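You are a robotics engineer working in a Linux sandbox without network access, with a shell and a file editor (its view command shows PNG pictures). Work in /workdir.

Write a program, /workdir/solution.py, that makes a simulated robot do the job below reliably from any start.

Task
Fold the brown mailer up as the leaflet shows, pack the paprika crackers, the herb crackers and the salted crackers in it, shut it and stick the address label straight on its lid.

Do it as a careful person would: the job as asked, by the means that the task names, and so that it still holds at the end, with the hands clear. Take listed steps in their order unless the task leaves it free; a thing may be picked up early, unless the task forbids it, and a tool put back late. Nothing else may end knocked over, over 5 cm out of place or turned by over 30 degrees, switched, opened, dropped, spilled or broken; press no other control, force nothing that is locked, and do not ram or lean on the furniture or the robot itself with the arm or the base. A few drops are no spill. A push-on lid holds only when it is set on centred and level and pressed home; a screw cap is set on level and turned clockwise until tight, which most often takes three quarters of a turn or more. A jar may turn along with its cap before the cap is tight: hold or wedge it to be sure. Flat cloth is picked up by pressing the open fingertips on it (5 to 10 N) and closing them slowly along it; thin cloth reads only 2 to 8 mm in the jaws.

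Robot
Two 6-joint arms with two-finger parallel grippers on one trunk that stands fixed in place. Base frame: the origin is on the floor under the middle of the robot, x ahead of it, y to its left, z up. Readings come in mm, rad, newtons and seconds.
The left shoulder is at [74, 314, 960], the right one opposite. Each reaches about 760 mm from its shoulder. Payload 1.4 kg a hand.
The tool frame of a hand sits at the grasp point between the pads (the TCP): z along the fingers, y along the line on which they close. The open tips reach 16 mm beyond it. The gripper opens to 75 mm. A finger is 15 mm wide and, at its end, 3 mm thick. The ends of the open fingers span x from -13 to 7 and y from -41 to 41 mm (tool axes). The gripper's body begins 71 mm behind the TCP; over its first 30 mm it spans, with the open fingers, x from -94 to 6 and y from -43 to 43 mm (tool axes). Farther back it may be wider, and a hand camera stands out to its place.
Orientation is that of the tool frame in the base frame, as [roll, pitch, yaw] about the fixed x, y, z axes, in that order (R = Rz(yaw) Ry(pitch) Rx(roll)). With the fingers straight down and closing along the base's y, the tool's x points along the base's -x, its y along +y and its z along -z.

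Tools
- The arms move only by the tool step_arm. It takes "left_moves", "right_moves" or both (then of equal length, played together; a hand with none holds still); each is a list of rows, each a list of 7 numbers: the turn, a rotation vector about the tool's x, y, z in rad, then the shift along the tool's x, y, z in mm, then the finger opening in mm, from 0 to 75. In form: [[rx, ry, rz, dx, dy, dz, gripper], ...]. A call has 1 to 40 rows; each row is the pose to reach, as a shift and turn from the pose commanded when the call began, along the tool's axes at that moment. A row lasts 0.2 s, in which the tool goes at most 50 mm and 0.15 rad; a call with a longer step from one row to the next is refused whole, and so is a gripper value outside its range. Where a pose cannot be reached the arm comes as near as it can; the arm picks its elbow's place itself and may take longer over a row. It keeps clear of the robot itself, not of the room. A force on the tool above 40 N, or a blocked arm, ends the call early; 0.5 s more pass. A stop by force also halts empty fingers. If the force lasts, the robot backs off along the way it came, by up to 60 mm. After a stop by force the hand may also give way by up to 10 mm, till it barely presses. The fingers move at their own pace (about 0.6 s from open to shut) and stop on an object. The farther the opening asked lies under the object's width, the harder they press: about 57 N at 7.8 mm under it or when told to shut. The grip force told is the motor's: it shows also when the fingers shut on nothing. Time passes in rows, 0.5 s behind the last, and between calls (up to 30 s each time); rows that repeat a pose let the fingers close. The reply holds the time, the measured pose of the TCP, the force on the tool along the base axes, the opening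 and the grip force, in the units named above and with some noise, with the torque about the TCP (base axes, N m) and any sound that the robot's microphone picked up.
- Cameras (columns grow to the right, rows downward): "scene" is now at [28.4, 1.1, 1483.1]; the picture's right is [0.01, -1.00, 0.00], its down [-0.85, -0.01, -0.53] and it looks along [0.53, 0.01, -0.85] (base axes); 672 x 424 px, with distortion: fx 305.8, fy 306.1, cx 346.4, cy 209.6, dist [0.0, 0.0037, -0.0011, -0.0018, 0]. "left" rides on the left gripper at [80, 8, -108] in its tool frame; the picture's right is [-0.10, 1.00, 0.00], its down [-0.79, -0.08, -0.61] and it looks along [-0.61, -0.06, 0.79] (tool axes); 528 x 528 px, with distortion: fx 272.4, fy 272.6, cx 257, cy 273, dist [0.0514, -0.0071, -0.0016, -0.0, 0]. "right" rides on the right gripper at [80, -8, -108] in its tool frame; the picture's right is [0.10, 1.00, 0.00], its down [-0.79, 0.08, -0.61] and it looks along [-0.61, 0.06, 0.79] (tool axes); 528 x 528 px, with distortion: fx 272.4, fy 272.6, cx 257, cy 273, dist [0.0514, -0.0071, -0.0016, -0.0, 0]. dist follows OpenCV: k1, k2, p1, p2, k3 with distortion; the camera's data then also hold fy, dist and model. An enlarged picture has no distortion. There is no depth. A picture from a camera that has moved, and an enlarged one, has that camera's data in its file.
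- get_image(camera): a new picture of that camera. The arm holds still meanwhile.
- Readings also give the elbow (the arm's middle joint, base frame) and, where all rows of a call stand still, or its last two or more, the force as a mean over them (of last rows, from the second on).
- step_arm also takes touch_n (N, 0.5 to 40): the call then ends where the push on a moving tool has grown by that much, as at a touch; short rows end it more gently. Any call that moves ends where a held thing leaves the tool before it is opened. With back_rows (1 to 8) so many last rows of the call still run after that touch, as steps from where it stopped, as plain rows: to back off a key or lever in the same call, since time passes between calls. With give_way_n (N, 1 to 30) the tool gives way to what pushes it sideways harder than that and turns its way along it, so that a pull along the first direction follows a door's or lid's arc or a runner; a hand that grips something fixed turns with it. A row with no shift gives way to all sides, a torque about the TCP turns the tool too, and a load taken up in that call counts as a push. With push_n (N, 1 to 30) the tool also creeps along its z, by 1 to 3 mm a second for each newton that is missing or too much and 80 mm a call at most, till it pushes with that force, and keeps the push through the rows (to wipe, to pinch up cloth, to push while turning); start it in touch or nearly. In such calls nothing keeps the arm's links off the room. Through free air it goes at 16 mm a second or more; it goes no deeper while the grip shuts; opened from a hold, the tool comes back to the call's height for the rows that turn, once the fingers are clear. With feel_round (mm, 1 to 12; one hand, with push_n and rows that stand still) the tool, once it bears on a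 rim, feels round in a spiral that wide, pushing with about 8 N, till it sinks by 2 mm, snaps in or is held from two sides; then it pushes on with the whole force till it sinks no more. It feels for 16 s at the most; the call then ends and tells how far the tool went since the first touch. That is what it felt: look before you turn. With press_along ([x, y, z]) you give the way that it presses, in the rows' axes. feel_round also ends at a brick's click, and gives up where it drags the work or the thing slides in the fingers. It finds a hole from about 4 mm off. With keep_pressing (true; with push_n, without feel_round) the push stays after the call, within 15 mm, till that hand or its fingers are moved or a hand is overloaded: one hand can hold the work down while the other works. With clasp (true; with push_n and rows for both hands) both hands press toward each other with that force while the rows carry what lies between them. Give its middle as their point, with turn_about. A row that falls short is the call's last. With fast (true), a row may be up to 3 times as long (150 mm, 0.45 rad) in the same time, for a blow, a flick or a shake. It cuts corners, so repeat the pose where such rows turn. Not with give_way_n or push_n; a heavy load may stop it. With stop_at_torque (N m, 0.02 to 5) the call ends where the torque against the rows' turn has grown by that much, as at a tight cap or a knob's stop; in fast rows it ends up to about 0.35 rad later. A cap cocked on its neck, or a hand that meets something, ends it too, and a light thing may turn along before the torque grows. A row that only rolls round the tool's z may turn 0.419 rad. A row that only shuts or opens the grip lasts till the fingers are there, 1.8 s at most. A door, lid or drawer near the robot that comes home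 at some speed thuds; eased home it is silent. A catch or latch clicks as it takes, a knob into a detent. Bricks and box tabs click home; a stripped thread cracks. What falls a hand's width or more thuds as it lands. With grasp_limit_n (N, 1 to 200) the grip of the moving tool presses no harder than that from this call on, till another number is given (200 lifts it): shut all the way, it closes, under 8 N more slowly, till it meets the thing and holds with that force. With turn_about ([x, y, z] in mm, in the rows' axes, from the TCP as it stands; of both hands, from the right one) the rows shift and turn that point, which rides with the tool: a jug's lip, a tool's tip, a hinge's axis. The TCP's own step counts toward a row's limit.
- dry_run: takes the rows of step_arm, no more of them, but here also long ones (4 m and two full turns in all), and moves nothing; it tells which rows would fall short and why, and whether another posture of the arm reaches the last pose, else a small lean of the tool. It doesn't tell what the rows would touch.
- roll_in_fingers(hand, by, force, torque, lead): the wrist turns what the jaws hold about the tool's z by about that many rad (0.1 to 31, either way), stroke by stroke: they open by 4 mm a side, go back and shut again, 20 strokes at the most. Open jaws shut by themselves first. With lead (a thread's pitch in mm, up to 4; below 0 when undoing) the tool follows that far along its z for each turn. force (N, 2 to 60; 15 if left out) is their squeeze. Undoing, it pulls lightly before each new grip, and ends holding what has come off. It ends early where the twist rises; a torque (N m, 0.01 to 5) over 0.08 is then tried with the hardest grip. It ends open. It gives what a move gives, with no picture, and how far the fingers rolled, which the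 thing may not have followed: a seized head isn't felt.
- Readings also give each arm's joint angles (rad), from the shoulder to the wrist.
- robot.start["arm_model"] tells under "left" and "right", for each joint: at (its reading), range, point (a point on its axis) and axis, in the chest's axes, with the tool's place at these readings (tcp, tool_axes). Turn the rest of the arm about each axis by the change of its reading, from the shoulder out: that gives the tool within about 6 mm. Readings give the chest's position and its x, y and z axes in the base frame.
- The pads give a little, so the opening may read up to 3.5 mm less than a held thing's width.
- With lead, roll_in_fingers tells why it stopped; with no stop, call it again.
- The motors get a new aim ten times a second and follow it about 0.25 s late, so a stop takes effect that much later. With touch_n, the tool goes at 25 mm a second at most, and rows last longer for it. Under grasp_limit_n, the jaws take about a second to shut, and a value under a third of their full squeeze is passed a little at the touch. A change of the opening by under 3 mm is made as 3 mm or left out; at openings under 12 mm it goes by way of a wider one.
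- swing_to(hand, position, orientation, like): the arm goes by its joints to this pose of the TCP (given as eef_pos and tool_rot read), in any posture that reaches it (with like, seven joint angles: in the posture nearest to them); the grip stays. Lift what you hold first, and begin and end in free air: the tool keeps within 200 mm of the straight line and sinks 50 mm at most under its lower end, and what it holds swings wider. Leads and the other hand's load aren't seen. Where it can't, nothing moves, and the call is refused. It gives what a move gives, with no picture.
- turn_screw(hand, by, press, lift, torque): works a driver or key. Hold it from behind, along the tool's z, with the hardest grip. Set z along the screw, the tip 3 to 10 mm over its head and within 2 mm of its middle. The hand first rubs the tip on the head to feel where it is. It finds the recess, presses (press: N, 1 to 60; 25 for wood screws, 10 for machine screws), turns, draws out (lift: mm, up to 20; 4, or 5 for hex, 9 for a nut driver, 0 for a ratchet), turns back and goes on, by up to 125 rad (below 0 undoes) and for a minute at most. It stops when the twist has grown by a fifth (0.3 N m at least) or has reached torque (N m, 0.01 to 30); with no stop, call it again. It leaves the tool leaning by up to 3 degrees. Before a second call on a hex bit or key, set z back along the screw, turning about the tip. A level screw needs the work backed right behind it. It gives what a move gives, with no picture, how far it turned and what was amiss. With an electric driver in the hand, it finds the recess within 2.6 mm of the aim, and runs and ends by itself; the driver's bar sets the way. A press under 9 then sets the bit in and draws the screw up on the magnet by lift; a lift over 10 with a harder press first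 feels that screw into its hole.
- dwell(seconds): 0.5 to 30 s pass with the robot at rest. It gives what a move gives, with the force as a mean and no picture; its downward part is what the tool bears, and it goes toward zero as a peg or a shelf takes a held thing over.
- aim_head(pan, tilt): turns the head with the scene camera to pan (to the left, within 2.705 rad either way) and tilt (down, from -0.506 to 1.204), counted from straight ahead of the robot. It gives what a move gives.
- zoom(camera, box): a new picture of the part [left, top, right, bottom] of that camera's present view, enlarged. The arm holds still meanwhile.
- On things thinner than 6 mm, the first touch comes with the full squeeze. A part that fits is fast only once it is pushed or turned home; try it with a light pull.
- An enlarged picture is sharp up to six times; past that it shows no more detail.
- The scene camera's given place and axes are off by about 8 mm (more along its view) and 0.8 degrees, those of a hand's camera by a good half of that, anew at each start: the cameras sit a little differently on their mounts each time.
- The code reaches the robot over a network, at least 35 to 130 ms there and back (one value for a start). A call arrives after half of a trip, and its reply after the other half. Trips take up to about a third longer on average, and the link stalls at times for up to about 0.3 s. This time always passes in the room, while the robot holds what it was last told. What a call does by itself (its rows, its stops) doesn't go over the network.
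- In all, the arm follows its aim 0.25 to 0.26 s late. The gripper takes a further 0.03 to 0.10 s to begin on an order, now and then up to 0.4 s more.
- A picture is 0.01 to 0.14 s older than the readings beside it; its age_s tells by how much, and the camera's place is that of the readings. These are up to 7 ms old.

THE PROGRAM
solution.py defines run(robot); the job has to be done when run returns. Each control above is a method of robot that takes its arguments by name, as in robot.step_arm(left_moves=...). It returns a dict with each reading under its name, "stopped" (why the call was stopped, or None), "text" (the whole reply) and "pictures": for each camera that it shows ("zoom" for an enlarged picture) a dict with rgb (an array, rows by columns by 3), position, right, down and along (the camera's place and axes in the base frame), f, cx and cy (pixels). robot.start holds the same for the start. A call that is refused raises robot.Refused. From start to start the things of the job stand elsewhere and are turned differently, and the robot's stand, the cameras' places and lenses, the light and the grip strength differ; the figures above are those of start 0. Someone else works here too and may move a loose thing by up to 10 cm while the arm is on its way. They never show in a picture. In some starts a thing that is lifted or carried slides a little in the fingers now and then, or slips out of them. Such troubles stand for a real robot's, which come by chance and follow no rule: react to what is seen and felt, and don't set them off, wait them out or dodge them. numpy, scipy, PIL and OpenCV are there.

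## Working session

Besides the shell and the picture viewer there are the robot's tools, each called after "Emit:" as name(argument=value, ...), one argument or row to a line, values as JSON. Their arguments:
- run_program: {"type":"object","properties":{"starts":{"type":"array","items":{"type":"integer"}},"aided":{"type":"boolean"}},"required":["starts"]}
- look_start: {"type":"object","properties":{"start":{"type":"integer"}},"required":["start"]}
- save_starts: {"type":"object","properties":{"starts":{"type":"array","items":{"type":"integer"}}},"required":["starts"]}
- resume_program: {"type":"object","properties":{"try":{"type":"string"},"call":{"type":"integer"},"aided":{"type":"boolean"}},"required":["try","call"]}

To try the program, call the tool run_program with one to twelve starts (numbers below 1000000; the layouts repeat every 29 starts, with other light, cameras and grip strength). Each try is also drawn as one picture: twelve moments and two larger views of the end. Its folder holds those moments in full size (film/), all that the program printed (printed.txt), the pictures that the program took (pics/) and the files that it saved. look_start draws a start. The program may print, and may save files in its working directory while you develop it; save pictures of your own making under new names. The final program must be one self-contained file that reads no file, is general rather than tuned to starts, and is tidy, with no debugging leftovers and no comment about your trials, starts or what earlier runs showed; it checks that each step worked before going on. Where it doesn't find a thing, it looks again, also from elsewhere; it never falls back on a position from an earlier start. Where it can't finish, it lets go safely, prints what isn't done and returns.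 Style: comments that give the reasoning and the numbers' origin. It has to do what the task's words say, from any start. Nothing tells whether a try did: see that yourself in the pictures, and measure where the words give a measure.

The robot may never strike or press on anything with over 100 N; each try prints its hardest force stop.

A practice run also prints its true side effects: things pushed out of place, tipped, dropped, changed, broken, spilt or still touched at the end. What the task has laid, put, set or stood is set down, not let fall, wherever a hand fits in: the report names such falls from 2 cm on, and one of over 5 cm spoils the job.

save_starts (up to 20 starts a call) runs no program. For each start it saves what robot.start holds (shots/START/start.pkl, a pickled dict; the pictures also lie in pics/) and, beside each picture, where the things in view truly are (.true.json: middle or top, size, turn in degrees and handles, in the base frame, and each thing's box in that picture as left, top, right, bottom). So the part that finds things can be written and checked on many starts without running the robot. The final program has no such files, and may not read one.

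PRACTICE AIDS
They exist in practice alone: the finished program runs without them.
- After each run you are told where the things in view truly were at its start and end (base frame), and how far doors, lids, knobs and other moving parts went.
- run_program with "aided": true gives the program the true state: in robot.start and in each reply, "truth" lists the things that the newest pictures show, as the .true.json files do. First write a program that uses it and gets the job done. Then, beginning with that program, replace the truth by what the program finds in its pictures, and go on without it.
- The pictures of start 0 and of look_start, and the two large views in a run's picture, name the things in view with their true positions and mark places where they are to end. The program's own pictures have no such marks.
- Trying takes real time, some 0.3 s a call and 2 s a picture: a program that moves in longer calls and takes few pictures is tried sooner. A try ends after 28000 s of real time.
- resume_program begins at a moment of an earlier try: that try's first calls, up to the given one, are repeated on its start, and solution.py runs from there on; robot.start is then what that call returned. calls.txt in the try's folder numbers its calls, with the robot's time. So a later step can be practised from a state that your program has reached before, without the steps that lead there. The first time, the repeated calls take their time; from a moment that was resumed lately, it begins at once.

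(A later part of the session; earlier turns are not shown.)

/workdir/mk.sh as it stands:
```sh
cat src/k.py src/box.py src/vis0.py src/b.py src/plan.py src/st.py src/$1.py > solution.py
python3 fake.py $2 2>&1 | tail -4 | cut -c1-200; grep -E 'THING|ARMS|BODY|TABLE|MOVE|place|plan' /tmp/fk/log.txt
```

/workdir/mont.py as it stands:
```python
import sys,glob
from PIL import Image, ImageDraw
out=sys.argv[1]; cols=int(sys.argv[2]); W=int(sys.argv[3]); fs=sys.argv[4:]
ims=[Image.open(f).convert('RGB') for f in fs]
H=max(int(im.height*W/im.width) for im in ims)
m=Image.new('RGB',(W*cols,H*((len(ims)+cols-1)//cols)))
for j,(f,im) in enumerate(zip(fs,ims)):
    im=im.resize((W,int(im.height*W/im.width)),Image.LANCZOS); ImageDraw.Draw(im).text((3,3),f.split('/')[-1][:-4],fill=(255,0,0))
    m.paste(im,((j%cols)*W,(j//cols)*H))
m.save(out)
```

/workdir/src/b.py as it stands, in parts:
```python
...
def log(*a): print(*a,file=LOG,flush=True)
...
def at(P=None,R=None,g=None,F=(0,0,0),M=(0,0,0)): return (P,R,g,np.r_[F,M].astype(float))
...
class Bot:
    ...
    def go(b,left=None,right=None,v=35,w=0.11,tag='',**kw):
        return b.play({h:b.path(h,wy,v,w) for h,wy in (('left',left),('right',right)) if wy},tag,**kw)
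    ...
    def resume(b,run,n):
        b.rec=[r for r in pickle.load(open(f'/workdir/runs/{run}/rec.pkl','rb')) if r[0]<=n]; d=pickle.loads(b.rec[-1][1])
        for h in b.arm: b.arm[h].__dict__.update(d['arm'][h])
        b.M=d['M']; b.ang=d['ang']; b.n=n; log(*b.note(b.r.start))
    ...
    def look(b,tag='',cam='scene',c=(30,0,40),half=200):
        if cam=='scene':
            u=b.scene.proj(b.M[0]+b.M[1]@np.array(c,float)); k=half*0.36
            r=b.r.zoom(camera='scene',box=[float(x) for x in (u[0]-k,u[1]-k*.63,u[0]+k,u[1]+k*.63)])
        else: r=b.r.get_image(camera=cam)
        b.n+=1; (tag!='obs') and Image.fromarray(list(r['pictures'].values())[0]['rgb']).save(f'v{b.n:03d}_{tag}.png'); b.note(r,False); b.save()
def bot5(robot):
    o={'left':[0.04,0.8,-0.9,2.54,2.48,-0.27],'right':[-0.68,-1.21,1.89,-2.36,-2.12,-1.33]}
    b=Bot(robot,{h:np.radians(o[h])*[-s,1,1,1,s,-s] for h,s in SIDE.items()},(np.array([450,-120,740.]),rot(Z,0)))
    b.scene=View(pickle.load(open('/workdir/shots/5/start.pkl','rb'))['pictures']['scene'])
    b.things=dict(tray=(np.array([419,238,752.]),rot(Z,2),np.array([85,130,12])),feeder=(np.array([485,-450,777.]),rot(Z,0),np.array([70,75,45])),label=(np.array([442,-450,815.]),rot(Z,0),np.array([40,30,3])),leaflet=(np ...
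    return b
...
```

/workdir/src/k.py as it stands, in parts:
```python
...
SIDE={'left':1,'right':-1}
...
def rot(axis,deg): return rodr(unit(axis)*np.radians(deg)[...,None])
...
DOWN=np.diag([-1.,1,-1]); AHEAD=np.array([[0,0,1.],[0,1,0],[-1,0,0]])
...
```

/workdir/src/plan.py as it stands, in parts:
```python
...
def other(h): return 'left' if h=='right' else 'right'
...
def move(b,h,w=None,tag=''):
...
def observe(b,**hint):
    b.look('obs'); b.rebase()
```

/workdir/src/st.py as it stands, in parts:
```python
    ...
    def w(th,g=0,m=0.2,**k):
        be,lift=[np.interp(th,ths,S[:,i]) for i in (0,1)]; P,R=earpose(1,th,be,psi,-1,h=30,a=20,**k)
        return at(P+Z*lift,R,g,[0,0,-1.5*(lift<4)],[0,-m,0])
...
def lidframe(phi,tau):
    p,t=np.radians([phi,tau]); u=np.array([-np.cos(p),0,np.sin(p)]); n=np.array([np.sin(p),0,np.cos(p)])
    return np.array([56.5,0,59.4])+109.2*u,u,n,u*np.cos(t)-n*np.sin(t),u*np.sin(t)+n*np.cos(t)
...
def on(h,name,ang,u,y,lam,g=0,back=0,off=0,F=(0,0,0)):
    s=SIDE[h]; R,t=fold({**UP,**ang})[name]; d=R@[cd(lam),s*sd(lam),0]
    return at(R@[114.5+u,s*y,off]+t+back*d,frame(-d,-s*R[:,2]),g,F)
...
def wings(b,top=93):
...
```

```bash
cd /workdir && cat src/st.py
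```

```text
def both(f): return {h:f(s) for h,s in SIDE.items()}
def push_out(b,to):
    R=rot(Y,-12)@DOWN; P=lambda s,x,z: np.array([x,s*188,z])
    for h,s in SIDE.items(): move(b,h,at(P(s,70,50),R,0))
    b.go(**both(lambda s:[at(P(s,70,12))]))
    b.go(**both(lambda s:[at(P(s,70,1)),at(F=[0,0,-2]),at(P(s,60,1),F=[-1.5,0,-2])]),v=3,tag='touch')
    b.place(*to)
    b.go(**both(lambda s:[at(P(s,60,1),R,F=[-1.5,0,-2])]*2),v=12,tag='push')
    b.go(**both(lambda s:[at(P(s,68,15)),at(P(s,75,60))]))
def press(P,F): return [at(P)]+[at(P,F=[0,0,-f]) for f in np.arange(2,F+1,2.5)]
def holdpose(h,th=85,g=0,y=45,lean=30,hh=30,F=(0,0,0),M=(0,0,0),**k):
    s=SIDE[h]; return at(*wallpose(-1,th,s*y,s*lean,h=hh,var=s,**k),g,F,M)
def front_wall(b,yR=-38,t=17):
    RL=rot(X,-40)@rot(Z,-90)@DOWN; H=np.array([14,45,3.])
    R=rot(Y,-t)@rot(X,28)@rot(Z,90)@DOWN; m=R[:,1]*np.sign(R[0,1]); dn=rot(Y,-t)@-Z
    def B(th,f=0.,gap=0):
        o,r,n=wallax(-1,th); return at(o+57.5*r-1.4*n+yR*Y+dn*24+m*(37.5-gap),R,75,n*3.5*min(th/12,1)-f*r)
    def A(th,load=1):
        o,r,n=wallax(-1,th); return at(o+40*r-1.4*n+yR*Y+m*37.5,R,75,load*4.5*n)
    L=lambda f: at(F=[-f,0,-15])
    move(b,'left',at(H+Z*50,RL,50)); move(b,'right',at(B(0,0,12)[0]-dn*55,R,75))
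    b.go(left=[at(H+Z*10)],right=[B(0,0,12)],v=15)
    b.go(left=press(H,15),v=3,tag='hold')
    b.go(right=[B(0),B(0,2),B(0,4),B(0,6),B(0,7)],left=[L(f) for f in (0,0,0,0,1,2,3)],v=4,tag='press')
    b.go(right=[B(th,f) for th,f in ((4,7),(8,7),(14,6.5))],v=4,tag='lift')
    b.go(right=[B(th,f) for th,f in ((22,5.5),(30,4.5))],v=4,tag='lift')
    b.go(right=[B(th,f) for th,f in ((45,2.5),(60,1))],left=[L(2)],v=5,tag='lift')
    b.go(right=[A(th) for th in (75,90,105,120,135)],v=8,tag='crease')
    b.go(right=[A(th,0) for th in (120,105,90,78)],left=[L(0)],tag='back')
    b.go(right=[holdpose('right',82,g) for g in (30,0,0,0,0,0)],v=10,tag='shut')
    b.go(left=[at(H),at(H+[0,30,60])],v=15); b.ang['fw']=82
def carry(b,h,to):
    P,R=b.aim(h); b.place(*to); b.go(**{h:[at(P,R)]},v=15,w=.05,tag='carried')
def take_wall(b,h,**k):
    move(b,h,holdpose(h,80,36,back=50,**k)); b.go(**{h:[holdpose(h,80,36,**k)]+[holdpose(h,82,0,**k)]*5+[holdpose(h,85,**k)]},v=12,tag='take wall'); b.ang['fw']=85
def bear(b,h,F=10): b.go(**{h:[at(F=[0,0,-f]) for f in np.arange(2.5,F+1,2.5)]},tag='bear')
def let_go(b,h,back=50,g=30):
    P,R=b.aim(h); b.go(**{h:[at(P,R)]*2+[at(P,R,g)]*3+[at(P-back*R[:,2])]},v=20)
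def crank_plan(b,e,psi,ths,var=-1,h=26,a=18):
    BE=np.arange(-40,61,5.); L=np.array([0,8,16,24.]); cost=[]
    for th in ths:
        PR=[earpose(e,th,be,psi,var,h=h,a=a) for be in BE]; P=np.array([p for p,_ in PR])[:,None]+L[:,None]*Z; R=np.array([r for _,r in PR])[:,None]
        q,sl=reach(b,'left',P,R); cost.append(np.abs(BE)[:,None]+L*(1 if th<115 else 10)+30*np.maximum(0,8-roomgap(b,1,q,3)[0])+3000*np.maximum(0,.1-sl))
    S=np.array([(x,y) for x in BE for y in L]); T=((S[:,None]-S)**2).sum(-1)*.1; tot=cost[0].ravel(); back=[]
    for c in cost[1:]: t=tot[:,None]+T; back.append(t.argmin(0)); tot=t.min(0)+c.ravel()
    i=[tot.argmin()]
    for k in back[::-1]: i.append(k[i[-1]])
    log('plan',tot.min(),S[i[::-1]].T.tolist())
    return S[i[::-1]]
def back_wall(b,psi=30,roll=14,top=132):
    o=wallax(-1,0)[0]; piv=np.array([0,-222,0.]); up=lambda w,k: moved(w,rot(X,roll*k),piv)
    ep=lambda k,th,g,be=5,**kw: up(moved(at(*earpose(1,th,be,psi,-1,h=30,a=20,**kw),g),rot(Y,5*k),o),k)
    poses=[('right',up(holdpose('right',75),1)),('left',ep(1,0,56,back=60)),('right',holdpose('right')),('left',ep(0,45,0,15)),('left',moved(ep(0,90,0,0),np.eye(3),t=15*Z)),('left',moved(ep(0,top,0,-8),np.eye(3),t=10*Z))]
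    carry(b,'right',best_place(b,poses,dict(fw=80),range(0,41,5),pairs=[(0,1),(2,3)]))
    H=at(*b.aim('right')); observe(b)
    H=at(*b.aim('right')); b.go(right=[up(moved(H,rot(Y,-7),o),1)],tag='roll')
    move(b,'left',ep(1,0,56,back=60)); b.go(left=[ep(1,0,56)],v=12,tag='fork'); b.look('fork',cam='left')
    b.go(left=[ep(1,0,0)]*5,tag='shut')
    b.go(left=[ep(k,45-45*k,0,10-5*k) for k in (.75,.5,.25,0)],right=[up(H,k) for k in (.75,.5,.25,0)],tag='down'); b.ang['bw']=45
    let_go(b,'right'); move(b,'right')
    ths=np.r_[np.arange(45,top-5,10.),top]; S=crank_plan(b,1,psi,ths,h=30,a=20)
    def w(th,g=0,m=0.2,**k):
        be,lift=[np.interp(th,ths,S[:,i]) for i in (0,1)]; P,R=earpose(1,th,be,psi,-1,h=30,a=20,**k)
        return at(P+Z*lift,R,g,[0,0,-1.5*(lift<4)],[0,-m,0])
    b.go(left=[w(t) for t in ths[1:]],tag='crank'); b.look('top')
    b.go(left=[w(t,m=0) for t in np.linspace(top,75,6)[1:]],tag='back'); let_go(b,'left',70,26); b.ang['bw']=70
    move(b,'left'); observe(b)
def flap_in(b,h,name,r,a,top=155):
    s=SIDE[h]; flat=('base',)+tuple(n+k for n in 'lr' if b.ang.get(n+'ow',0)<10 for k in ('ow','wt','iw')); ang=dict(b.ang)
    def tip(be,off=5):
        R,t=fold({**ang,name:be})[name]; p=R@[r,s*a,-off]+t; p[2]=max(p[2],15); return p
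    def pts(be):
        A={**ang,name:be}; R,t=fold(A)[name]; return np.vstack([cloud(A,skip=(name,)+flat),(CLOUD[name]+[0,0,10])@R.T+t])
    BE=[0,25,50,75,100,120,140,top,130,100]
    st=[(tip(0,26)+[0,s*40,40],0,pts(0)),(tip(0,24),0,pts(0))]+[(tip(be),0,pts(be)) for be in BE]+[(tip(85,18),0,pts(80)),(tip(85,18)+[0,s*30,30],0,pts(80))]
    W=[at(x[0],R,0) for x,R in zip(st,route(b,h,st))]
    move(b,h,W[0]); b.go(**{h:W[1:2]},v=12); b.go(**{h:W[2:10]},v=12,tag='top'); b.go(**{h:W[10:]},v=20,tag='away'); b.ang[name]=80
def arc(s,c,r,a,off=3,x=0):
    a=np.radians(a); return np.array([x,s*(c[0]+r*np.cos(a)+off*np.sin(a)),c[1]+r*np.sin(a)-off*np.cos(a)])
def ears(b,h,extra=()):
    s=SIDE[h]; o=other(h); take_wall(b,o)
    poses=[(o,holdpose(o))]+[(h,at([x,s*y,z],ori(s*az,t,s*sp),0)) for x,y,z,az,t,sp in ((80,173,60,80,40,10),(75,133,20,80,45,10),(35,70,25,135,55,25),(-70,133,20,120,55,-80),(-30,65,20,85,55,-90))]
    carry(b,o,best_place(b,poses+list(extra),b.ang,range(-30,31,10),pairs=[(0,3),(0,5)])); bear(b,o)
    for e in (1,-1): observe(b); flap_in(b,h,h[0]+'fb'[e>0]+'e',e*74.5,133)
def under(s,y,z): return at([0,s*y,z],rot(X,-s*48)@rot(Y,-15)@DOWN,0)
def lift_flap(b,h,roll=11,piv=110,back=True):
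    s=SIDE[h]; o=other(h); H=at(*b.aim(o)); A=lambda a,off=5: at(arc(s,(98.2,1.4),102,a,off))
    move(b,h,under(s,255,95)); b.go(**{o:[moved(H,rot(X,s*roll),np.array([0,-s*piv,0]))]},tag='roll')
    b.go(**{h:[under(s,242,45),under(s,232,9),under(s,198,9)]},v=15,tag='under')
    b.go(**{h:[A(a) for a in (15,25,35)],o:[H,at(F=[0,0,-3]),at(F=[0,0,-6])]},v=20,tag='35')
    b.go(**{h:[A(a) for a in (45,60,75,90,98)]},v=15,tag='90')
    if b.ang[h[0]+'ow']<80 and not getattr(b,'fake',0): raise RuntimeError('flap')
    b.go(**{h:[A(a) for a in (85,70,55,45)]+[under(s,225,80)]},v=25,tag='back'); b.ang[h[0]+'ow']=40
def barpose(s,th,f=0,up=0):
    o,r,n=wallax(1,th); p=o+45*r+45*n; return at([0,s*74,p[2]+up],rot(X,-s*48)@rot(Z,-s*90)@DOWN,np.clip(2*p[0]-5,0,75),[0,0,-f])
def bars(b,h,F=10):
    s=SIDE[h]; move(b,h,barpose(s,55,0,45)); b.go(**{h:[barpose(s,55,0,8)]})
    b.go(**{h:[barpose(s,th,f) for th,f in ((55,0),(60,1),(65,2),(70,2.5),(75,3),(80,3.5),(85,4),(90,5),(92,F),(92,F))]},v=3,tag='bars'); b.look('bars')
def lidpose(h,th,g=0,F=(0,0,0),back=0):
    s=SIDE[h]; P,R=wallpose(1,th,s*72,s*62,h=105,var=s); R=rot(Y,-max(0,78-th))@R; return at(P-back*R[:,2],R,g,F)
def take_lid(b,h):
    th=b.ang['bw']; move(b,h,lidpose(h,th,70,back=90)); b.go(**{h:[lidpose(h,th,70)]},v=20); b.go(**{h:[lidpose(h,th,0)]*5},tag='lid')
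    w=lidpose(h,th); o=wallax(1,max(th,78)); o=w[0]-105*o[1]; o[1]=0
    b.go(**{h:[moved(at(*w[:3],[0,0,-f]),rot(Y,-k*(91-max(th,78))),o,wallax(1,0)[0]-o) for k,f in ((.3,2),(.6,4),(1,6),(1,8))]},v=5,tag='upright'); b.ang['bw']=90
def die(s,p,tilt,g=56,F=(0,0,0),lean=30):
    R=rot(X,-s*tilt)@rot(Y,-lean)@DOWN; return at(p+R[:,1]*s*g/2-5*X,R,g,F)
def roll_over(b,h):
    s=SIDE[h]; P=lambda y,z: np.array([0,s*y,z]); A=lambda a,tilt,g,off=3: die(s,arc(s,(98.2,1.4),102,a,off),tilt,g,lean=15+15*min(a,90)/90)
    a0=b.ang[h[0]+'ow']; move(b,h,die(s,P(245,70),48,0,lean=15)); b.go(**{h:[die(s,P(230,30),48,0,lean=15),A(a0-10,48,0)]},v=20)
    b.go(**{h:[A(a,t,g) for a,t,g in ((35,45,0),(50,40,0),(62,35,14),(70,35,28),(78,35,42),(86,35,56),(92,35,56))]},v=15,tag='90')
    B=lambda a,tilt: die(s,arc(s,(96,60),45,90+a),tilt,F=-2.5*P(np.cos(np.radians(a)),np.sin(np.radians(a))))
    b.go(**{h:[B(a,35-a*.25) for a in (15,30,45,60)]},v=10,tag='60')
    b.go(**{h:[B(a,35-a*.25) for a in (75,90,100)]},v=8,tag='flat'); b.look('flat',cam=h)
    K=lambda y,z,tilt,out=102: die(s,P(y,z),tilt,(out-y)/np.cos(np.radians(tilt)),(0,0,-2))
    b.go(**{h:[K(54,46,8,106),K(59,36,5,104),K(65,26,2)]},v=5,tag='down'); b.look('down',cam=h)
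    b.go(**{h:[K(y,z,0) for y,z in ((69,22),(73,19),(77,16),(81,14),(85,13))]},v=5,tag='close'); b.look('close',cam=h)
    b.go(**{h:[at(P(95,13)-5*X,g=11)]*5},tag='11'); b.look('11',cam=h)
    b.go(**{h:[at(P(95,13)-5*X,g=0)]*8},tag='squeeze'); b.look('squeeze',cam=h)
def first_side(b):
    ears(b,'right'); let_go(b,'left'); move(b,'left'); move(b,'right'); observe(b)
    ears(b,'left',[('left',under(1,240,50)),('left',under(1,200,14)),('right',lidpose('right',62)),('left',die(1,np.array([0,65,30]),0,37))])
    lift_flap(b,'left'); b.go(right=[holdpose('right',90)]); let_go(b,'right'); observe(b)
    take_lid(b,'right'); observe(b); roll_over(b,'left')
def two(s,A,B,z,F=(0,0,0)):
    m=np.array([1,s,1.]); A,B=np.array(A)*m,np.array(B)*m; y=unit(B-A); z=np.array(z)*m; R=frame(z-y*(y@z),s*y); g=min(75,np.linalg.norm(B-A))
    return at(A+y*g/2,R,g,np.array(F)*m)
def twist_over(b,h):
    s=SIDE[h]; P=lambda y,z: np.array([0,s*y,z]); A=lambda a,tilt,g,off=3: die(s,arc(s,(98.2,1.4),102,a,off),tilt,g,lean=15+15*min(a,90)/90)
    a0=b.ang[h[0]+'ow']; move(b,h,die(s,P(245,70),48,0,lean=15)); b.go(**{h:[die(s,P(230,30),48,0,lean=15),A(a0-10,48,0)]},v=20)
    b.go(**{h:[moved(A(a,t,g),np.eye(3),t=-X*min(28,a-30)) for a,t,g in ((35,45,0),(50,40,0),(62,35,14),(70,35,28),(78,35,42),(86,35,56),(92,35,56))]},v=15,tag='90')
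    def T(a,x,B,z,fx=0): return two(s,arc(1,(96,60),45,90+a,x=x),B,z,[fx,-2.5*np.cos(np.radians(a)),-2.5*np.sin(np.radians(a))])
    b.go(**{h:[T(15,-35,(-70,142,72),(.5,-.5,-.7)),T(30,-35,(-95,110,72),(.5,-.4,-.7)),T(50,-35,(-103,84,68),(.4,-.3,-.8)),T(75,-35,(-103,72,46),(.4,-.25,-.8))]},v=10,tag='60')
    b.go(**{h:[T(75,-18,(-52,78,46),(.5,-.25,-.8),2.5)]},v=5,tag='push')
    b.go(**{h:[T(88,-18,(-52,78,43),(.5,-.2,-.8),2.5),T(100,-18,(-52,78,40),(.5,-.1,-.9),2.5)]},v=8,tag='flat')
    b.go(**{h:[T(100,-22,(-72,84,42),(.5,-.1,-.9)),T(100,-22,(-68,108,42),(.5,-.1,-.9)),T(100,-18,(-36,121,42),(.5,-.15,-.85)),T(100,-5,(-5,110,45),(.5,-.15,-.85))]},v=12,tag='round')
    K=lambda y,z,tilt,out=102: die(s,P(y,z),tilt,(out-y)/np.cos(np.radians(tilt)),(0,0,-2))
    b.go(**{h:[K(54,46,8,106),K(59,36,5,104),K(65,26,2)]},v=5,tag='down')
    b.go(**{h:[K(y,z,0) for y,z in ((69,22),(73,20),(77,19))]},v=5,tag='close')
def show(b,h):
    f=b.last[h+'_finger_force']; b.look('obs',cam=h); log('   ',*[b.ang[k] for k in ('fw','bw',h[0]+'ow',h[0]+'wt',h[0]+'iw')],'N',f)
def sidepose(s,z=28,g=0,F=(0,0,0),lean=25,tilt=0): return at([-8,s*95,z],rot(X,-s*tilt)@rot(Y,-lean)@DOWN,g,F)
def anchor(b,h):
    s=SIDE[h]; move(b,h,sidepose(s,85,40)); b.go(**{h:[sidepose(s,g=40)]+[sidepose(s)]*5},v=15,tag='anchor')
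def roll2(b,h):
    s=SIDE[h]; P=lambda y,z: np.array([0,s*y,z]); A=lambda a,tilt,g,off=3: die(s,arc(s,(98.2,1.4),102,a,off),tilt,g,lean=15+15*min(a,90)/90)
    a0=b.ang[h[0]+'ow']; move(b,h,die(s,P(245,70),48,0,lean=15)); b.go(**{h:[die(s,P(230,30),48,0,lean=15),A(a0-10,48,0)]},v=20)
    b.go(**{h:[A(a,t,g) for a,t,g in ((45,42,0),(62,35,14),(70,35,28),(78,35,42),(86,35,56),(92,35,56))]},v=15,tag='90')
    B=lambda a,tilt: die(s,arc(s,(96,60),45,90+a),tilt,F=-2.5*P(np.cos(np.radians(a)),np.sin(np.radians(a))))
    b.go(**{h:[B(a,35-a*.25) for a in (15,30,45,60,75,90,100)]},v=10,tag='flat')
    K=lambda y,z,tilt,out=102: die(s,P(y,z),tilt,(out-y)/np.cos(np.radians(tilt)),(0,0,-2))
    b.go(**{h:[K(54,46,8,106),K(59,36,5,104),K(65,26,2)]},v=5,tag='down')
    b.go(**{h:[K(y,z,0) for y,z in ((69,22),(73,20),(77,19))]},v=5,tag='close'); show(b,h)
def seat(b,h):
    s=SIDE[h]; P=lambda y,z: np.array([-5,s*y,z])
    b.go(**{h:[at(P(94,15),g=0)]*8},tag='shut'); show(b,h)
    b.go(**{h:[at(P(94,17),g=7)]*4},tag='7'); show(b,h)
    for z,F in ((13,12),(10,16),(8,20)):
        b.go(**{h:[at(P(94,z),F=[0,0,-F])]*3},v=3,tag='drag%d'%F); show(b,h)
    b.go(**{h:[at(P(94,14))]*3},v=3,tag='rest'); b.go(**{h:[at(g=14)]*3+[at(g=36)]*3+[at(P(94,85))]},tag='open'); show(b,h)
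    if b.ang[h[0]+'ow']<85 and not getattr(b,'fake',0): raise RuntimeError('sprang open')
    R=rot(Y,-15)@rot(Z,s*45)@DOWN; P=lambda z:[0,s*92,z]
    b.go(**{h:[at(P(80),R,0),at(P(68),R,0)]}); b.go(**{h:press(P(59),20)+[at(F=[0,0,-20])]*3},v=3,tag='press'); b.go(**{h:[at(P(62))]*2+[at(P(100))]},v=15,tag='off'); show(b,h)
def find(b,name):
    t=[t for t in b.truth if t['name'].startswith(name)][0]; return b.M[1].T@(np.array(t['centre'])-b.M[0]),b.M[1].T@rot(Z,t['yaw'])
def top(b,h):
    s=SIDE[h]; R=rot(Y,-15)@rot(Z,s*45)@DOWN; P=lambda z:[-10,s*93,z]
    b.go(**{h:[at(P(80),R,0),at(P(68),R,0)]}); b.go(**{h:press(P(59),17)+[at(F=[0,0,-17])]},v=3,tag='press'); b.go(**{h:[at(P(62))]*2+[at(P(100))]},v=15,tag='off')
def pack(b,name,y):
    h='left'; move(b,h); r=b.r.get_image(camera='scene'); b.n+=1; b.note(r); c,Rc=find(b,name); best=[]; G=rot(Y,-35)@DOWN; off=np.array([5,0,-2.])
    for k in (0,180):
        Rk=Rc@rot(Z,k); q,sl=reach(b,h,c+Rk@off,Rk@G); best.append((min(sl*200,gap(b,h,q,60,cloud(b.ang)) if 0 else handgap(c+Rk@off,Rk@G,60,cloud(b.ang)),roomgap(b,1,q,60)[0]+30,40)+Rk[0,0],k))
    Rk=Rc@rot(Z,max(best)[1]); P=c+Rk@off; R=Rk@G; log('pack',name,best)
    move(b,h,at(P+50*Z,R,62)); b.go(left=[at(P+12*Z),at(P)],v=15); b.go(left=[at(g=0)]*3,grasp_limit_n=12,tag='grip'); b.go(left=[at(P+90*Z)],tag='lift')
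    T=rot(X,np.sign(y)*7); P=np.array([4,y,11.8+2.5*abs(np.sign(y))])+T@off; R=T@G
    move(b,h,at(P+[-25,0,85],R)); b.go(left=[at(P+15*Z)],v=20); b.go(left=[at(P),at(F=[0,0,-1])],v=5,tag='set')
    b.go(left=[at(g=47)]*3+[at(P+60*Z-15*X),at(P+95*Z-40*X)],v=20,tag='left it')
def sweep(b,h,name,p,moment,r,top=160,near=(0,40,30)):
    s=SIDE[h]; ang=dict(b.ang)
    def tip(be,off=4.5):
        R,t=fold({**ang,name:be})[name]; return R@[*p,-off]+t
    def pts(be):
        A={**ang,name:be}; R,t=fold(A)[name]; return np.vstack([cloud(A,skip=(name,)),(CLOUD[name]+[0,0,10])@R.T+t])
    BE=[0,15,40,65,90,115,135,150,top,130,100]; near=np.array(near)*[1,s,1]
    st=[(tip(0,22)+near,0,pts(0)),(tip(0,20),0,pts(0))]+[(tip(be),0,pts(be)) for be in BE]+[(tip(88,18),0,pts(80)),(tip(88,18)+near-20*X,0,pts(80))]
    K=[0,0,0,1,1,1,1,1,1,1,1.2,.4,0,0,0]; N=[fold({**ang,name:be})[name][0][:,2] for be in [0,0]+BE+[0,0]]
    W=[at(x[0],R,0,k*n*moment/r) for x,R,k,n in zip(st,route(b,h,st),K,N)]
    move(b,h,W[0]); b.go(**{h:W[1:2]},v=15); b.go(**{h:W[2:7]},v=12,tag='90'); b.go(**{h:W[7:11]+W[10:11]},v=12,tag='top'); b.go(**{h:W[11:]},v=20,tag='away'); b.ang[name]=80
def lidframe(phi,tau):
    p,t=np.radians([phi,tau]); u=np.array([-np.cos(p),0,np.sin(p)]); n=np.array([np.sin(p),0,np.cos(p)])
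    return np.array([56.5,0,59.4])+109.2*u,u,n,u*np.cos(t)-n*np.sin(t),u*np.sin(t)+n*np.cos(t)
def shut(b,h,var=1,y=0):
    o=other(h)
    def one(phi,t,a=14,gap=0,f=1.8):
        K,u,n,_,_=lidframe(phi,80); R=rot(Y,-t)@rot(Z,var*90)@DOWN; m=rot(Y,-t)@X
        return at(K-a*u+(1.4+gap+a*np.tan(np.radians(max(0,t+phi-90))))*n-37.5*m+y*Y,R,75,-f*n-min(f,2)*1.8*np.sin(np.radians(phi))*u)
    def V(phi,tau,a=30,c=28,f=2.2):
        K,u,n,d,m=lidframe(phi,tau); A=K-a*u+1.4*n; B=K+c*d+1.4*m; j=A-B; t=np.degrees(np.arctan2(j[2],j[0]))
        return at((A+B)/2+y*Y,rot(Y,-t)@rot(Z,var*90)@DOWN,np.linalg.norm(j),-f*n-.5*f*Z)
    move(b,h,moved(one(90,40,gap=5,f=0),np.eye(3),t=65*Z)); b.go(**{h:[one(90,40,gap=8,f=0),one(90,40,f=0)]},v=15)
    b.go(**{h:[one(p,t,a) for p,t,a in ((80,38,14),(68,30,14))]},v=10,tag='68'); b.look('68',half=150)
    b.go(**{h:[one(p,t,a) for p,t,a in ((56,22,18),(46,12,25))]},v=10,tag='46'); b.look('46',cam=h)
    b.go(**{h:[V(44,85),V(42,105),V(38,114)]},v=8,tag='V'); b.look('V',cam=h)
    b.go(**{h:[V(32,114),V(26,113),V(20,110)]},v=6,tag='in'); b.look('in',cam=h)
    b.go(**{h:[one(20,25,28,f=3),one(10,22,25,f=4),one(0,22,22,f=6),one(0,22,22,f=9)]},v=6,tag='shut'); b.look('shut',cam=h)
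    b.go(**{h:[one(0,22,22,f=0),one(0,22,22,gap=70,f=0)]},v=10,tag='off'); b.look('off',half=150)
def sd(a): return np.sin(np.radians(a))
def cd(a): return np.cos(np.radians(a))
UP=dict(fw=90,bw=90)
def on(h,name,ang,u,y,lam,g=0,back=0,off=0,F=(0,0,0)):
    s=SIDE[h]; R,t=fold({**UP,**ang})[name]; d=R@[cd(lam),s*sd(lam),0]
    return at(R@[114.5+u,s*y,off]+t+back*d,frame(-d,-s*R[:,2]),g,F)
def need(b,h,lo,hi):
    if not getattr(b,'fake',0) and not lo<b.last[h+'_grip_width']<hi: raise RuntimeError('grip '+h)
def flap(b,h,y=42,r=30,lam=42):
    o=other(h); s=SIDE[h]; G=lambda **k: on(o,'l',{},42,70,68,**k)
    def T(tool,tau=None,g=0,back=0,f=0,r=r):
        w=on(h,'tf',{'tf':tool},109.2+r,y,lam,g,back)
        if tau is None: return w
        n=fold({**UP,'tf':tool})['tf'][0][:,2]; R,t=fold({**UP,'tf':tau})['tf']
        return at(R@[223.7+r,s*y,-1.4]+t+n*g/2-back*w[1][:,2],w[1],g,f*R[:,2])
    move(b,o,G(g=36,back=80)); move(b,h,T(0,g=30,back=55))
    b.go(**{o:[G(g=36)]+[G()]*3+[G(F=[0,0,-5])],h:[T(0,g=30)]*3+[T(0)]*3},v=20,tag='hold'); need(b,h,1.5,4); need(b,o,1.5,4)
    b.go(**{h:[T(t) for t in (20,40,58,74)]},w=.13,tag='twist'); b.look('twist',cam=h)
    b.go(**{h:[T(74,76,16,f=4),T(72,88,36,f=6),T(68,105,50,f=6),T(62,125,56,f=6),T(55,145,56,f=6),T(52,160,56,f=6),T(52,160,56,f=6)]},v=8,tag='over'); b.look('over',cam=h)
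    b.go(**{h:[T(58,130,56,f=2),T(66,100,50),T(70,70,36),T(70,68,30,back=50)]},v=15,tag='off'); b.look('off',half=150); b.go(**{o:[G()]+[G(g=30)]*2}); b.ang['tf']=max(b.ang['tf'],75*getattr(b,'fake',0))
    if b.ang['tf']<55: raise RuntimeError('flap')
def wings(b,top=93):
    W=lambda h,t,**k: on(h,h[0]+'lw',{h[0]+'lw':t},52,110,72,**k); B=lambda f: {h:f(h) for h in SIDE}
    b.go(**B(lambda h:[W(h,0,g=30)]+[W(h,0)]*3),v=15,tag='grip'); need(b,'left',1.5,4); need(b,'right',1.5,4)
    b.go(**B(lambda h:[W(h,t,F=[0,0,-1.5]) for t in np.linspace(0,top,8)[1:]]),w=.13,tag='twist')
    b.go(**B(lambda h:[W(h,t) for t in (80,65,52)]+[W(h,52,g=24)]*2+[W(h,52,g=24,back=45)]),w=.13,tag='back'); b.ang.update(llw=50,rlw=50)
    D=lambda h,y,g=36,f=0,l=0,**k: on(h,'l',{'l':l},50,y,74,g,off=g/2-8.5 if g>17 else 0,F=[0,-SIDE[h]*f,0],**k)
    b.go(**B(lambda h:[W(h,25,g=30,back=60),D(h,140),D(h,112,f=1),D(h,85,f=3.5),D(h,64,f=2)]),v=15,w=.13,tag='die')
    b.go(**B(lambda h:[D(h,64,18,f=1)]*2+[D(h,64,0)]*3),tag='squeeze'); b.ang.update(llw=170,rlw=170); b.look('squeeze',half=150); need(b,'left',3.5,20)
    return D
def tuck(b,h,D,var=1,y=-15):
    o=other(h); y=-y*SIDE[h]
    b.go(**{h:[D(h,64,24)]*2+[D(h,90,30),D(h,150,30)]},v=20,tag='leave'); b.ang[h[0]+'lw']=85; b.look('left',half=150)
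    def low(l,f=5): w=D(o,64,0,l=l); return at(*w[:3],[0,0,-f],[0,-.18-f*.05*sd(l),0])
    b.go(**{o:[low(l) for l in (5,15,25,35,45,53)]},tag='lower'); b.ang['l']=53
    def one(phi,t,a,g=75,gap=0,f=0):
        K,u,n,_,_=lidframe(phi,80); R=rot(Y,-t)@rot(Z,var*90)@DOWN
        return at(K-a*u+(1.4+gap)*n-g/2*(rot(Y,-t)@X)+y*Y,R,g,-f*n)
    def V(phi,tau,a=30,c=28,f=1.5):
        K,u,n,d,m=lidframe(phi,tau); A=K-a*u+1.4*n; B=K+c*d+1.4*m; j=A-B; t=np.degrees(np.arctan2(j[2],j[0]))
        return at((A+B)/2+y*Y,rot(Y,-t)@rot(Z,var*90)@DOWN,np.linalg.norm(j),-f*n)
    move(b,h,one(37,15,30,gap=45)); b.go(**{h:[one(37,15,30,gap=5),V(37,80),V(37,95)]},v=10,tag='V'); b.look('V',cam=h)
    b.go(**{o:[D(o,64,0,l=53)]+[D(o,64,16,l=53)]*2+[D(o,90,16,l=53),D(o,150,16,l=53)]},v=15,tag='out')
    b.go(**{h:[V(36,108),V(34,116),V(27,116),V(19,112)]},v=5,tag='in'); b.look('in',cam=h)
    b.go(**{h:[one(19,25,28,55,f=3),one(10,22,25,f=4),one(0,22,22,f=6),one(0,22,22,f=9)]},v=6,tag='shut'); b.look('shut',cam=h)
    b.go(**{h:[one(0,22,22),one(0,22,22,gap=70)]},v=12,tag='off'); b.look('off',cam=h)
```

```bash
cd /workdir && for d in $(ls -d runs/* | tail -1); do grep -v ^route $d/log.txt | cut -c1-200; ls $d $d/pics; done; cat sh.sh
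```

```text
lfe=90 low=90 lwt=93 rfe=90 row=90 rwt=93
236 hold L e-4,1,3 F-1,0,0 g2.1 R e-4,-1,-5 F1,-1,6 g2.1 | box=-3,0,2,-1,0
237 twist L e-2,-1,2 F-3,2,2 g2.1 | box=-1,-1,4,-1,3 l=3 tf=73
239 over L e24,6,28 F-1,-1,2 g56.6 | rbe=90 tf=51
241 off L e0,0,7 F1,1,-2 g29.9 | box=-5,0,1,1,0 l=1 tf=37
runs/067_start5:
calls.txt
film
film.png
log.txt
pics
printed.txt
rec.pkl
solution.py
v238_twist.png
v240_over.png
v242_off.png

runs/067_start5/pics:
282_zoom.json
282_zoom.png
288_left.json
288_left.png
290_left.json
290_left.png
292_zoom.json
292_zoom.png
d=$(ls -dt runs/* | head -1); echo $d; cat $d/log.txt | cut -c1-260; tail -3 $d/printed.txt; python3 mont.py pics/a.png ${1:-4} ${2:-480} $d/v*.png; date
```

```bash
cd /workdir && python3 mont.py pics/a.png 3 560 runs/067_start5/v*.png
```

```text
(no output)
```

View /workdir/pics/a.png

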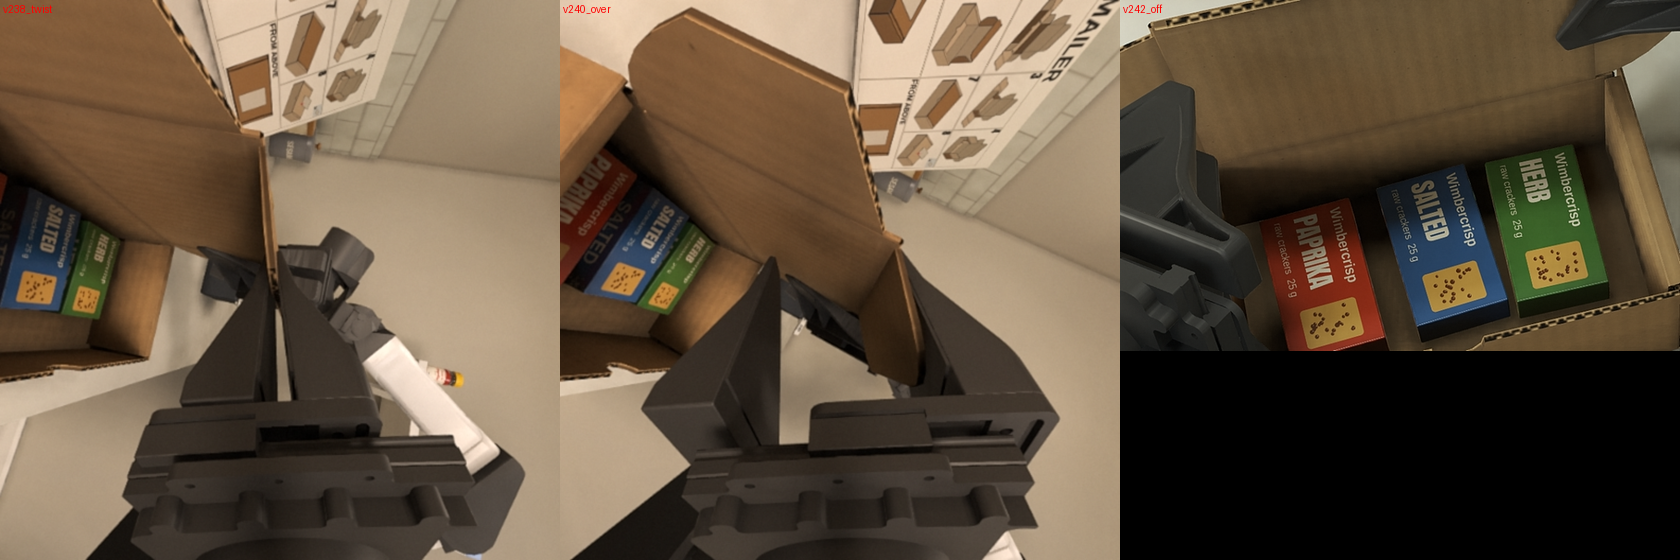

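View /workdir/runs/067_start5/film.png

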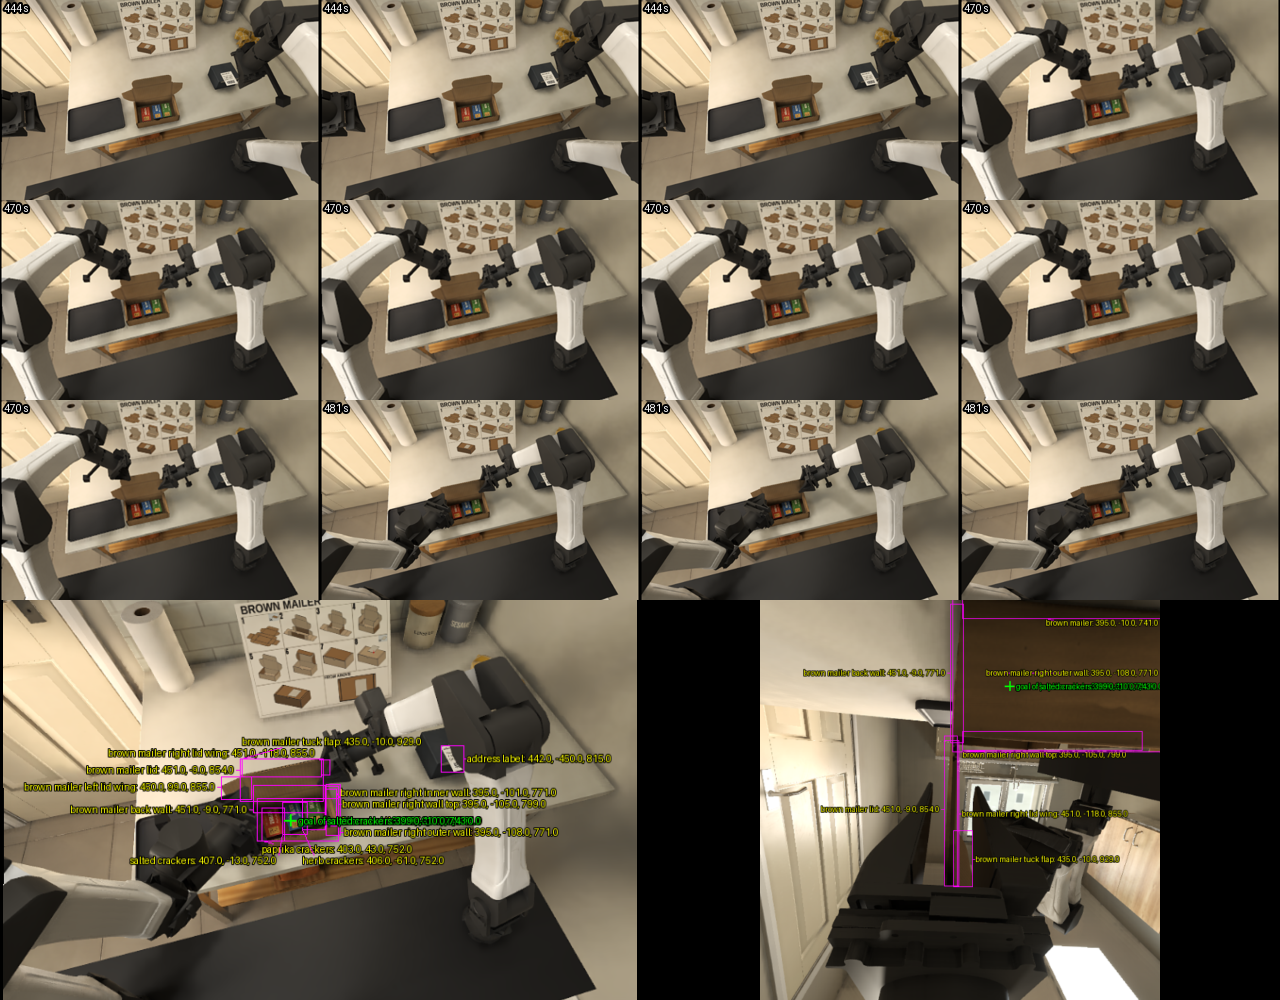

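```bash
cd /workdir && cat fake.py | head -40; cat s9.py | head -50
```

```text
import sys,os,pickle,numpy as np,runpy
os.makedirs('/tmp/fk',exist_ok=True); os.chdir('/tmp/fk')
g=runpy.run_path('/workdir/solution.py'); G=g['run'].__globals__
import json,glob
TR=[t for t in json.load(open(glob.glob('/workdir/shots/5/pics/*scene*.true.json')[0]))['things'] if 'mailer' not in t['name']]
class Fake:
    Refused=Exception
    def __init__(s): s.start=pickle.load(open('/workdir/shots/%s/start.pkl'%(sys.argv[1] if len(sys.argv)>1 else 5),'rb'))
    def __getattr__(s,k): return lambda **kw: dict(s.start,text='',stopped=None,truth=TR,pictures=dict(s.start['pictures'],zoom=s.start['pictures']['scene']))
B=G['Bot']; B.fake=1; q0=B.q
B.q=lambda s,h: s.arm[h].qd if hasattr(s.arm[h],'qd') else q0(s,h)
B.look=lambda s,*a,**k: None
g['run'](Fake()); print('plan ok')
exec(open('src/k.py').read()); exec(open('src/box.py').read())
A0=dict(fw=90,bw=90,**{n+k:90 for n in 'lr' for k in ('ow','wt','iw','fe','be')})
def grasp(ang,name,p,d,var):
    R,t=fold(ang)[name]; return R@[*p,0]+t,frame(-R@[*d,0],var*R[:,2])
XS=np.arange(330,471,20.); YS=np.arange(-120,121,30.)
O=np.array([[(x,y,740) for y in YS] for x in XS])
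def scan(title,poses,yaw=0):
    sl=np.full(O.shape[:2],9.); bg=sl*99; Rz=rot(Z,yaw); cl=[]
    for s,P,R,g,ang,skip in poses:
        q,k=ik(s,O+Rz@P,Rz@R); B,r=body(s,q,g); sl=np.minimum(sl,k); bg=np.minimum(bg,boxgap(B,r,[0,0,500],[162,400,360]).min(-1))
        cl.append('%d'%min(handgap(P,R,g,cloud(ang,skip)),(B[4,4,:-9,2]-r[:-9]).min()-740))
    print(title,'clear',*cl)
    return [''.join('B' if b<22 and k>.08 else '.' if k<.03 else '+' if k<.1 else str(min(9,int(k*10))) for k,b in zip(a[::-1],c[::-1])) for a,c in zip(sl,bg)][::-1]
def show(ms):
    for r in zip(XS[::-1],*ms): print('%d'%r[0],*r[1:],sep='   ')
sd=lambda a:np.sin(np.radians(a)); cd=lambda a:np.cos(np.radians(a))
if __name__=='__main__':
  ms=[]
  for var in (1,-1):
    for eps in (-15,0,15,30):
      ms.append(scan(f'F var{var} eps{eps}',[(1,*grasp({**A0,'tf':t},'tf',(253,60),(sd(eps),cd(eps)),var),3,{**A0,'tf':t},('tf',)) for t in (0,30,60,90,120,140)]))
  show(ms); ms=[]
  for var in (1,-1):
    for lam in (50,65,75,85):
      ms.append(scan(f'W1 var{var} lam{lam}',[(1,*grasp({**A0,'llw':t,'tf':72},'llw',(114.5+55,86+24),(cd(lam),sd(lam)),var),3,{**A0,'llw':t,'tf':72},('llw',)) for t in (0,30,60,80,90,100)]))
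  show(ms); ms=[]
  for var in (1,-1):
    for lam in (50,65,75,85):
      ms.append(scan(f'W2 var{var} lam{lam}',[(1,*grasp({**A0,'l':t},'l',(114.5+72,58),(cd(lam),sd(lam)),var),8,{**A0,'llw':175,'tf':72,'l':t},('llw','l')) for t in (0,20,40,55,65)]))
  show(ms)
```

```bash
cd /workdir && python3 - <<'E'
s=open('src/st.py').read()
i=s.index('def tuck(b,h,D')
s=s[:i]+'''def corner(s,phi,tau,a,c,N1=1.,N2=0.,y=0,lean=25,gap=0,var=1):
    K,u,n,d,m=lidframe(phi,tau); A=K-a*u+1.4*n; B=K+c*d+1.4*m; j=A-B; t=np.degrees(np.arctan2(j[2],j[0]))
    R=rot(Y,-t)@rot(X,-s*lean)@rot(Z,var*90)@DOWN
    return at((A+B)/2+s*y*Y-gap*R[:,2],R,np.linalg.norm(j),-N1*n-N2*m)
def tuck(b,h,D,t0=37,phi=37,**k):
    o=other(h); s=SIDE[h]
    b.go(**{h:[D(h,64,24)]*2+[D(h,90,30),D(h,150,30)]},v=20,tag='leave'); b.ang[h[0]+'lw']=85; b.look('left',half=150)
    def low(l,f=5,w=None):
        p=D(o,64,0,l=l); F=np.array([0,0,-f]); hinge=np.array([56.5,0,59.4]); M=-.18*Y-np.cross(p[0]-hinge,F)*Y/1000
        if w is not None: F=F-w[3][:3]*[1,0,.5]; M=-.18*Y-(np.cross(p[0]-hinge,F)+np.cross(w[0]-hinge,w[3][:3]))*Y/1000
        return at(*p[:3],F,M)
    b.go(**{o:[low(l) for l in np.linspace(5,90-phi,6)]},tag='lower'); b.ang['l']=90-phi
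    V=lambda *a,**j: corner(s,*a,y=15,**k,**j)
    move(b,h,V(phi,t0,22,42,0,gap=45)); b.go(**{h:[V(phi,t0,22,42,0,gap=6)]},v=20)
    W=[V(phi,*x) for x in ((t0,22,42,1,0),(t0+8,22,42,1.5,2),(55,22,42,1.5,3),(65,23,41,1.5,3.5),(75,24,40,1.5,4),(85,26,39,1.5,4),(95,28,37,2,3),(105,30,35,2,2))]
    b.go(**{h:W,o:[low(90-phi,5,w) for w in W]},v=8,tag='V'); b.look('V',cam=h)
    if b.ang['tf']<85 and not getattr(b,'fake',0): raise RuntimeError('V')
    b.go(**{h:[V(phi,105,30,35,1.8)],o:[D(o,64,0,l=90-phi)]}); b.go(**{o:[D(o,64,16,l=90-phi)]*2+[D(o,90,16,l=90-phi),D(o,150,16,l=90-phi)]},v=15,tag='out')
    b.go(**{h:[V(34,112,30,33,1.8),V(27,112,30,30,2),V(19,110,30,28,2)]},v=5,tag='in'); b.look('in',cam=h)
    def one(phi,t,a,g=75,gap=0,f=0):
        K,u,n,_,_=lidframe(phi,80); R=rot(Y,-t)@rot(X,-s*k.get('lean',25))@rot(Z,k.get('var',1)*90)@DOWN
        return at(K-a*u+(1.4+gap)*n-g/2*(rot(Y,-t)@X)+s*15*Y,R,g,-f*n)
    b.go(**{h:[one(19,25,28,55,f=3),one(10,22,25,f=4),one(0,22,22,f=6),one(0,22,22,f=9)]},v=6,tag='shut'); b.look('shut',cam=h)
    b.go(**{h:[one(0,22,22),one(0,22,22,gap=70)]},v=12,tag='off'); b.look('off',cam=h)
'''
open('src/st.py','w').write(s)
E
for v in 1 -1; do for lean in 15 30 45; do cat > src/e23.py <<E
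def run(robot):
    b=bot5(robot); b.resume('067_start5',243); b.ang.update(tf=37,l=0,llw=0,rlw=0)
    move(b,'left',on('left','llw',{},52,110,72,g=30,back=55)); D=wings(b); tuck(b,'right',D,var=$v,lean=$lean); move(b,'left'); move(b,'right'); observe(b); log(b.ang)
E
echo $v $lean; bash mk.sh e23 | cut -c1-250; done; done; tail -5 runs/067_start5/calls.txt | cut -c1-150
```

```text
1 15
plan ok
MOVE right  gap 7
1 30
plan ok
MOVE right  gap 6
1 45
plan ok
MOVE right  gap 5
-1 15
  File "/workdir/solution.py", line 147, in solve
    if sl<0.01: raise RuntimeError(f'unreachable {h} {P} {np.degrees(q)}')
                ^^^^^^^^^^^^^^^^^^^^^^^^^^^^^^^^^^^^^^^^^^^^^^^^^^^^^^^^^^
RuntimeError: unreachable right [-33.  -26.6 162.2] [ 26.9  28.   -1.4  67.7  19.  117.8]
-1 30
  File "/workdir/solution.py", line 147, in solve
    if sl<0.01: raise RuntimeError(f'unreachable {h} {P} {np.degrees(q)}')
                ^^^^^^^^^^^^^^^^^^^^^^^^^^^^^^^^^^^^^^^^^^^^^^^^^^^^^^^^^^
RuntimeError: unreachable right [-42.5 -15.  119.8] [ 24.   26.8  17.8  43.3  32.3 118. ]
-1 45
  File "/workdir/solution.py", line 147, in solve
    if sl<0.01: raise RuntimeError(f'unreachable {h} {P} {np.degrees(q)}')
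                ^^^^^^^^^^^^^^^^^^^^^^^^^^^^^^^^^^^^^^^^^^^^^^^^^^^^^^^^^^
RuntimeError: unreachable right [-42.5 -15.  119.8] [ 19.8  27.   28.2  27.   45.9 118.4]
239 476.0 s step_arm
240 476.1 s get_image
241 478.9 s step_arm
242 479.0 s zoom
243 480.7 s step_arm
```

```bash
cd /workdir && sed -i 's/var=-1,lean=45/var=1,lean=15/' src/e23.py && bash mk.sh e23 && cat /tmp/fk/log.txt | cut -c1-220; cat > lg.sh <<'E'
for d in $(ls -dt runs/* | head -${1:-1} | sort); do echo $d; grep -v ^route $d/log.txt | cut -c1-220; tail -3 $d/printed.txt | cut -c1-200; done; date
E
```

```text
plan ok
MOVE right  gap 7

245 grip L e0,0,0 F0,0,1 g75.0 R e0,0,0 F0,0,0 g75.0 | NEAR l:llw -0@4 NEAR r:rlw -0@3
246 twist L e0,0,0 F0,0,1 g75.0 R e0,0,0 F0,0,0 g75.0 | NEAR l:llw -5@0 NEAR r:rlw -5@0
247 back L e0,0,0 F0,0,1 g75.0 R e0,0,0 F0,0,0 g75.0 |
248 die L e0,0,0 F0,0,1 g75.0 R e0,0,0 F0,0,0 g75.0 | NEAR l:llw -9@15 NEAR r:rlw -9@17
249 squeeze L e0,0,0 F0,0,1 g75.0 R e0,0,0 F0,0,0 g75.0 | NEAR l:l -0@2 NEAR l:llw -4@2 NEAR r:l -0@2 NEAR r:rlw -3@0
250 leave R e0,0,0 F0,0,0 g75.0 |
251 lower L e0,0,0 F0,0,1 g75.0 | NEAR l:l -3@0 NEAR l:llw -3@0
253  R e0,0,0 F0,0,0 g75.0 | NEAR r:l 4@1
254 V L e0,0,0 F0,0,1 g75.0 R e0,0,0 F0,0,0 g75.0 | NEAR l:l -0@0 NEAR l:llw -1@0 NEAR r:l 3@8 NEAR r:tf -4@7
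255  L e0,0,0 F0,0,1 g75.0 R e0,0,0 F0,0,0 g75.0 | NEAR l:l -0@0 NEAR l:llw -1@0 NEAR r:l 3@0 NEAR r:tf -2@0
256 out L e0,0,0 F0,0,1 g75.0 | NEAR l:llw 4@0
257 in R e0,0,0 F0,0,0 g75.0 | NEAR r:l -5@4 NEAR r:tf -8@2
258 shut R e0,0,0 F0,0,0 g75.0 | NEAR r:fw 2@0 NEAR r:l -5@2 NEAR r:tf -5@4
259 off R e0,0,0 F0,0,0 g75.0 | NEAR r:l -2@6 NEAR r:tf -4@0
MOVE right  gap 7
{'fw': 89.1, 'bw': 90.1, 'riw': 86.7, 'rfe': 89.5, 'rwt': 92.6, 'row': 89.5, 'rlw': 85, 'rbe': 89.5, 'l': 53, 'tf': 37, 'lfe': 89.5, 'low': 89.5, 'lwt': 93.0, 'lbe': 89.5, 'liw': 86.2, 'llw': 170}
```

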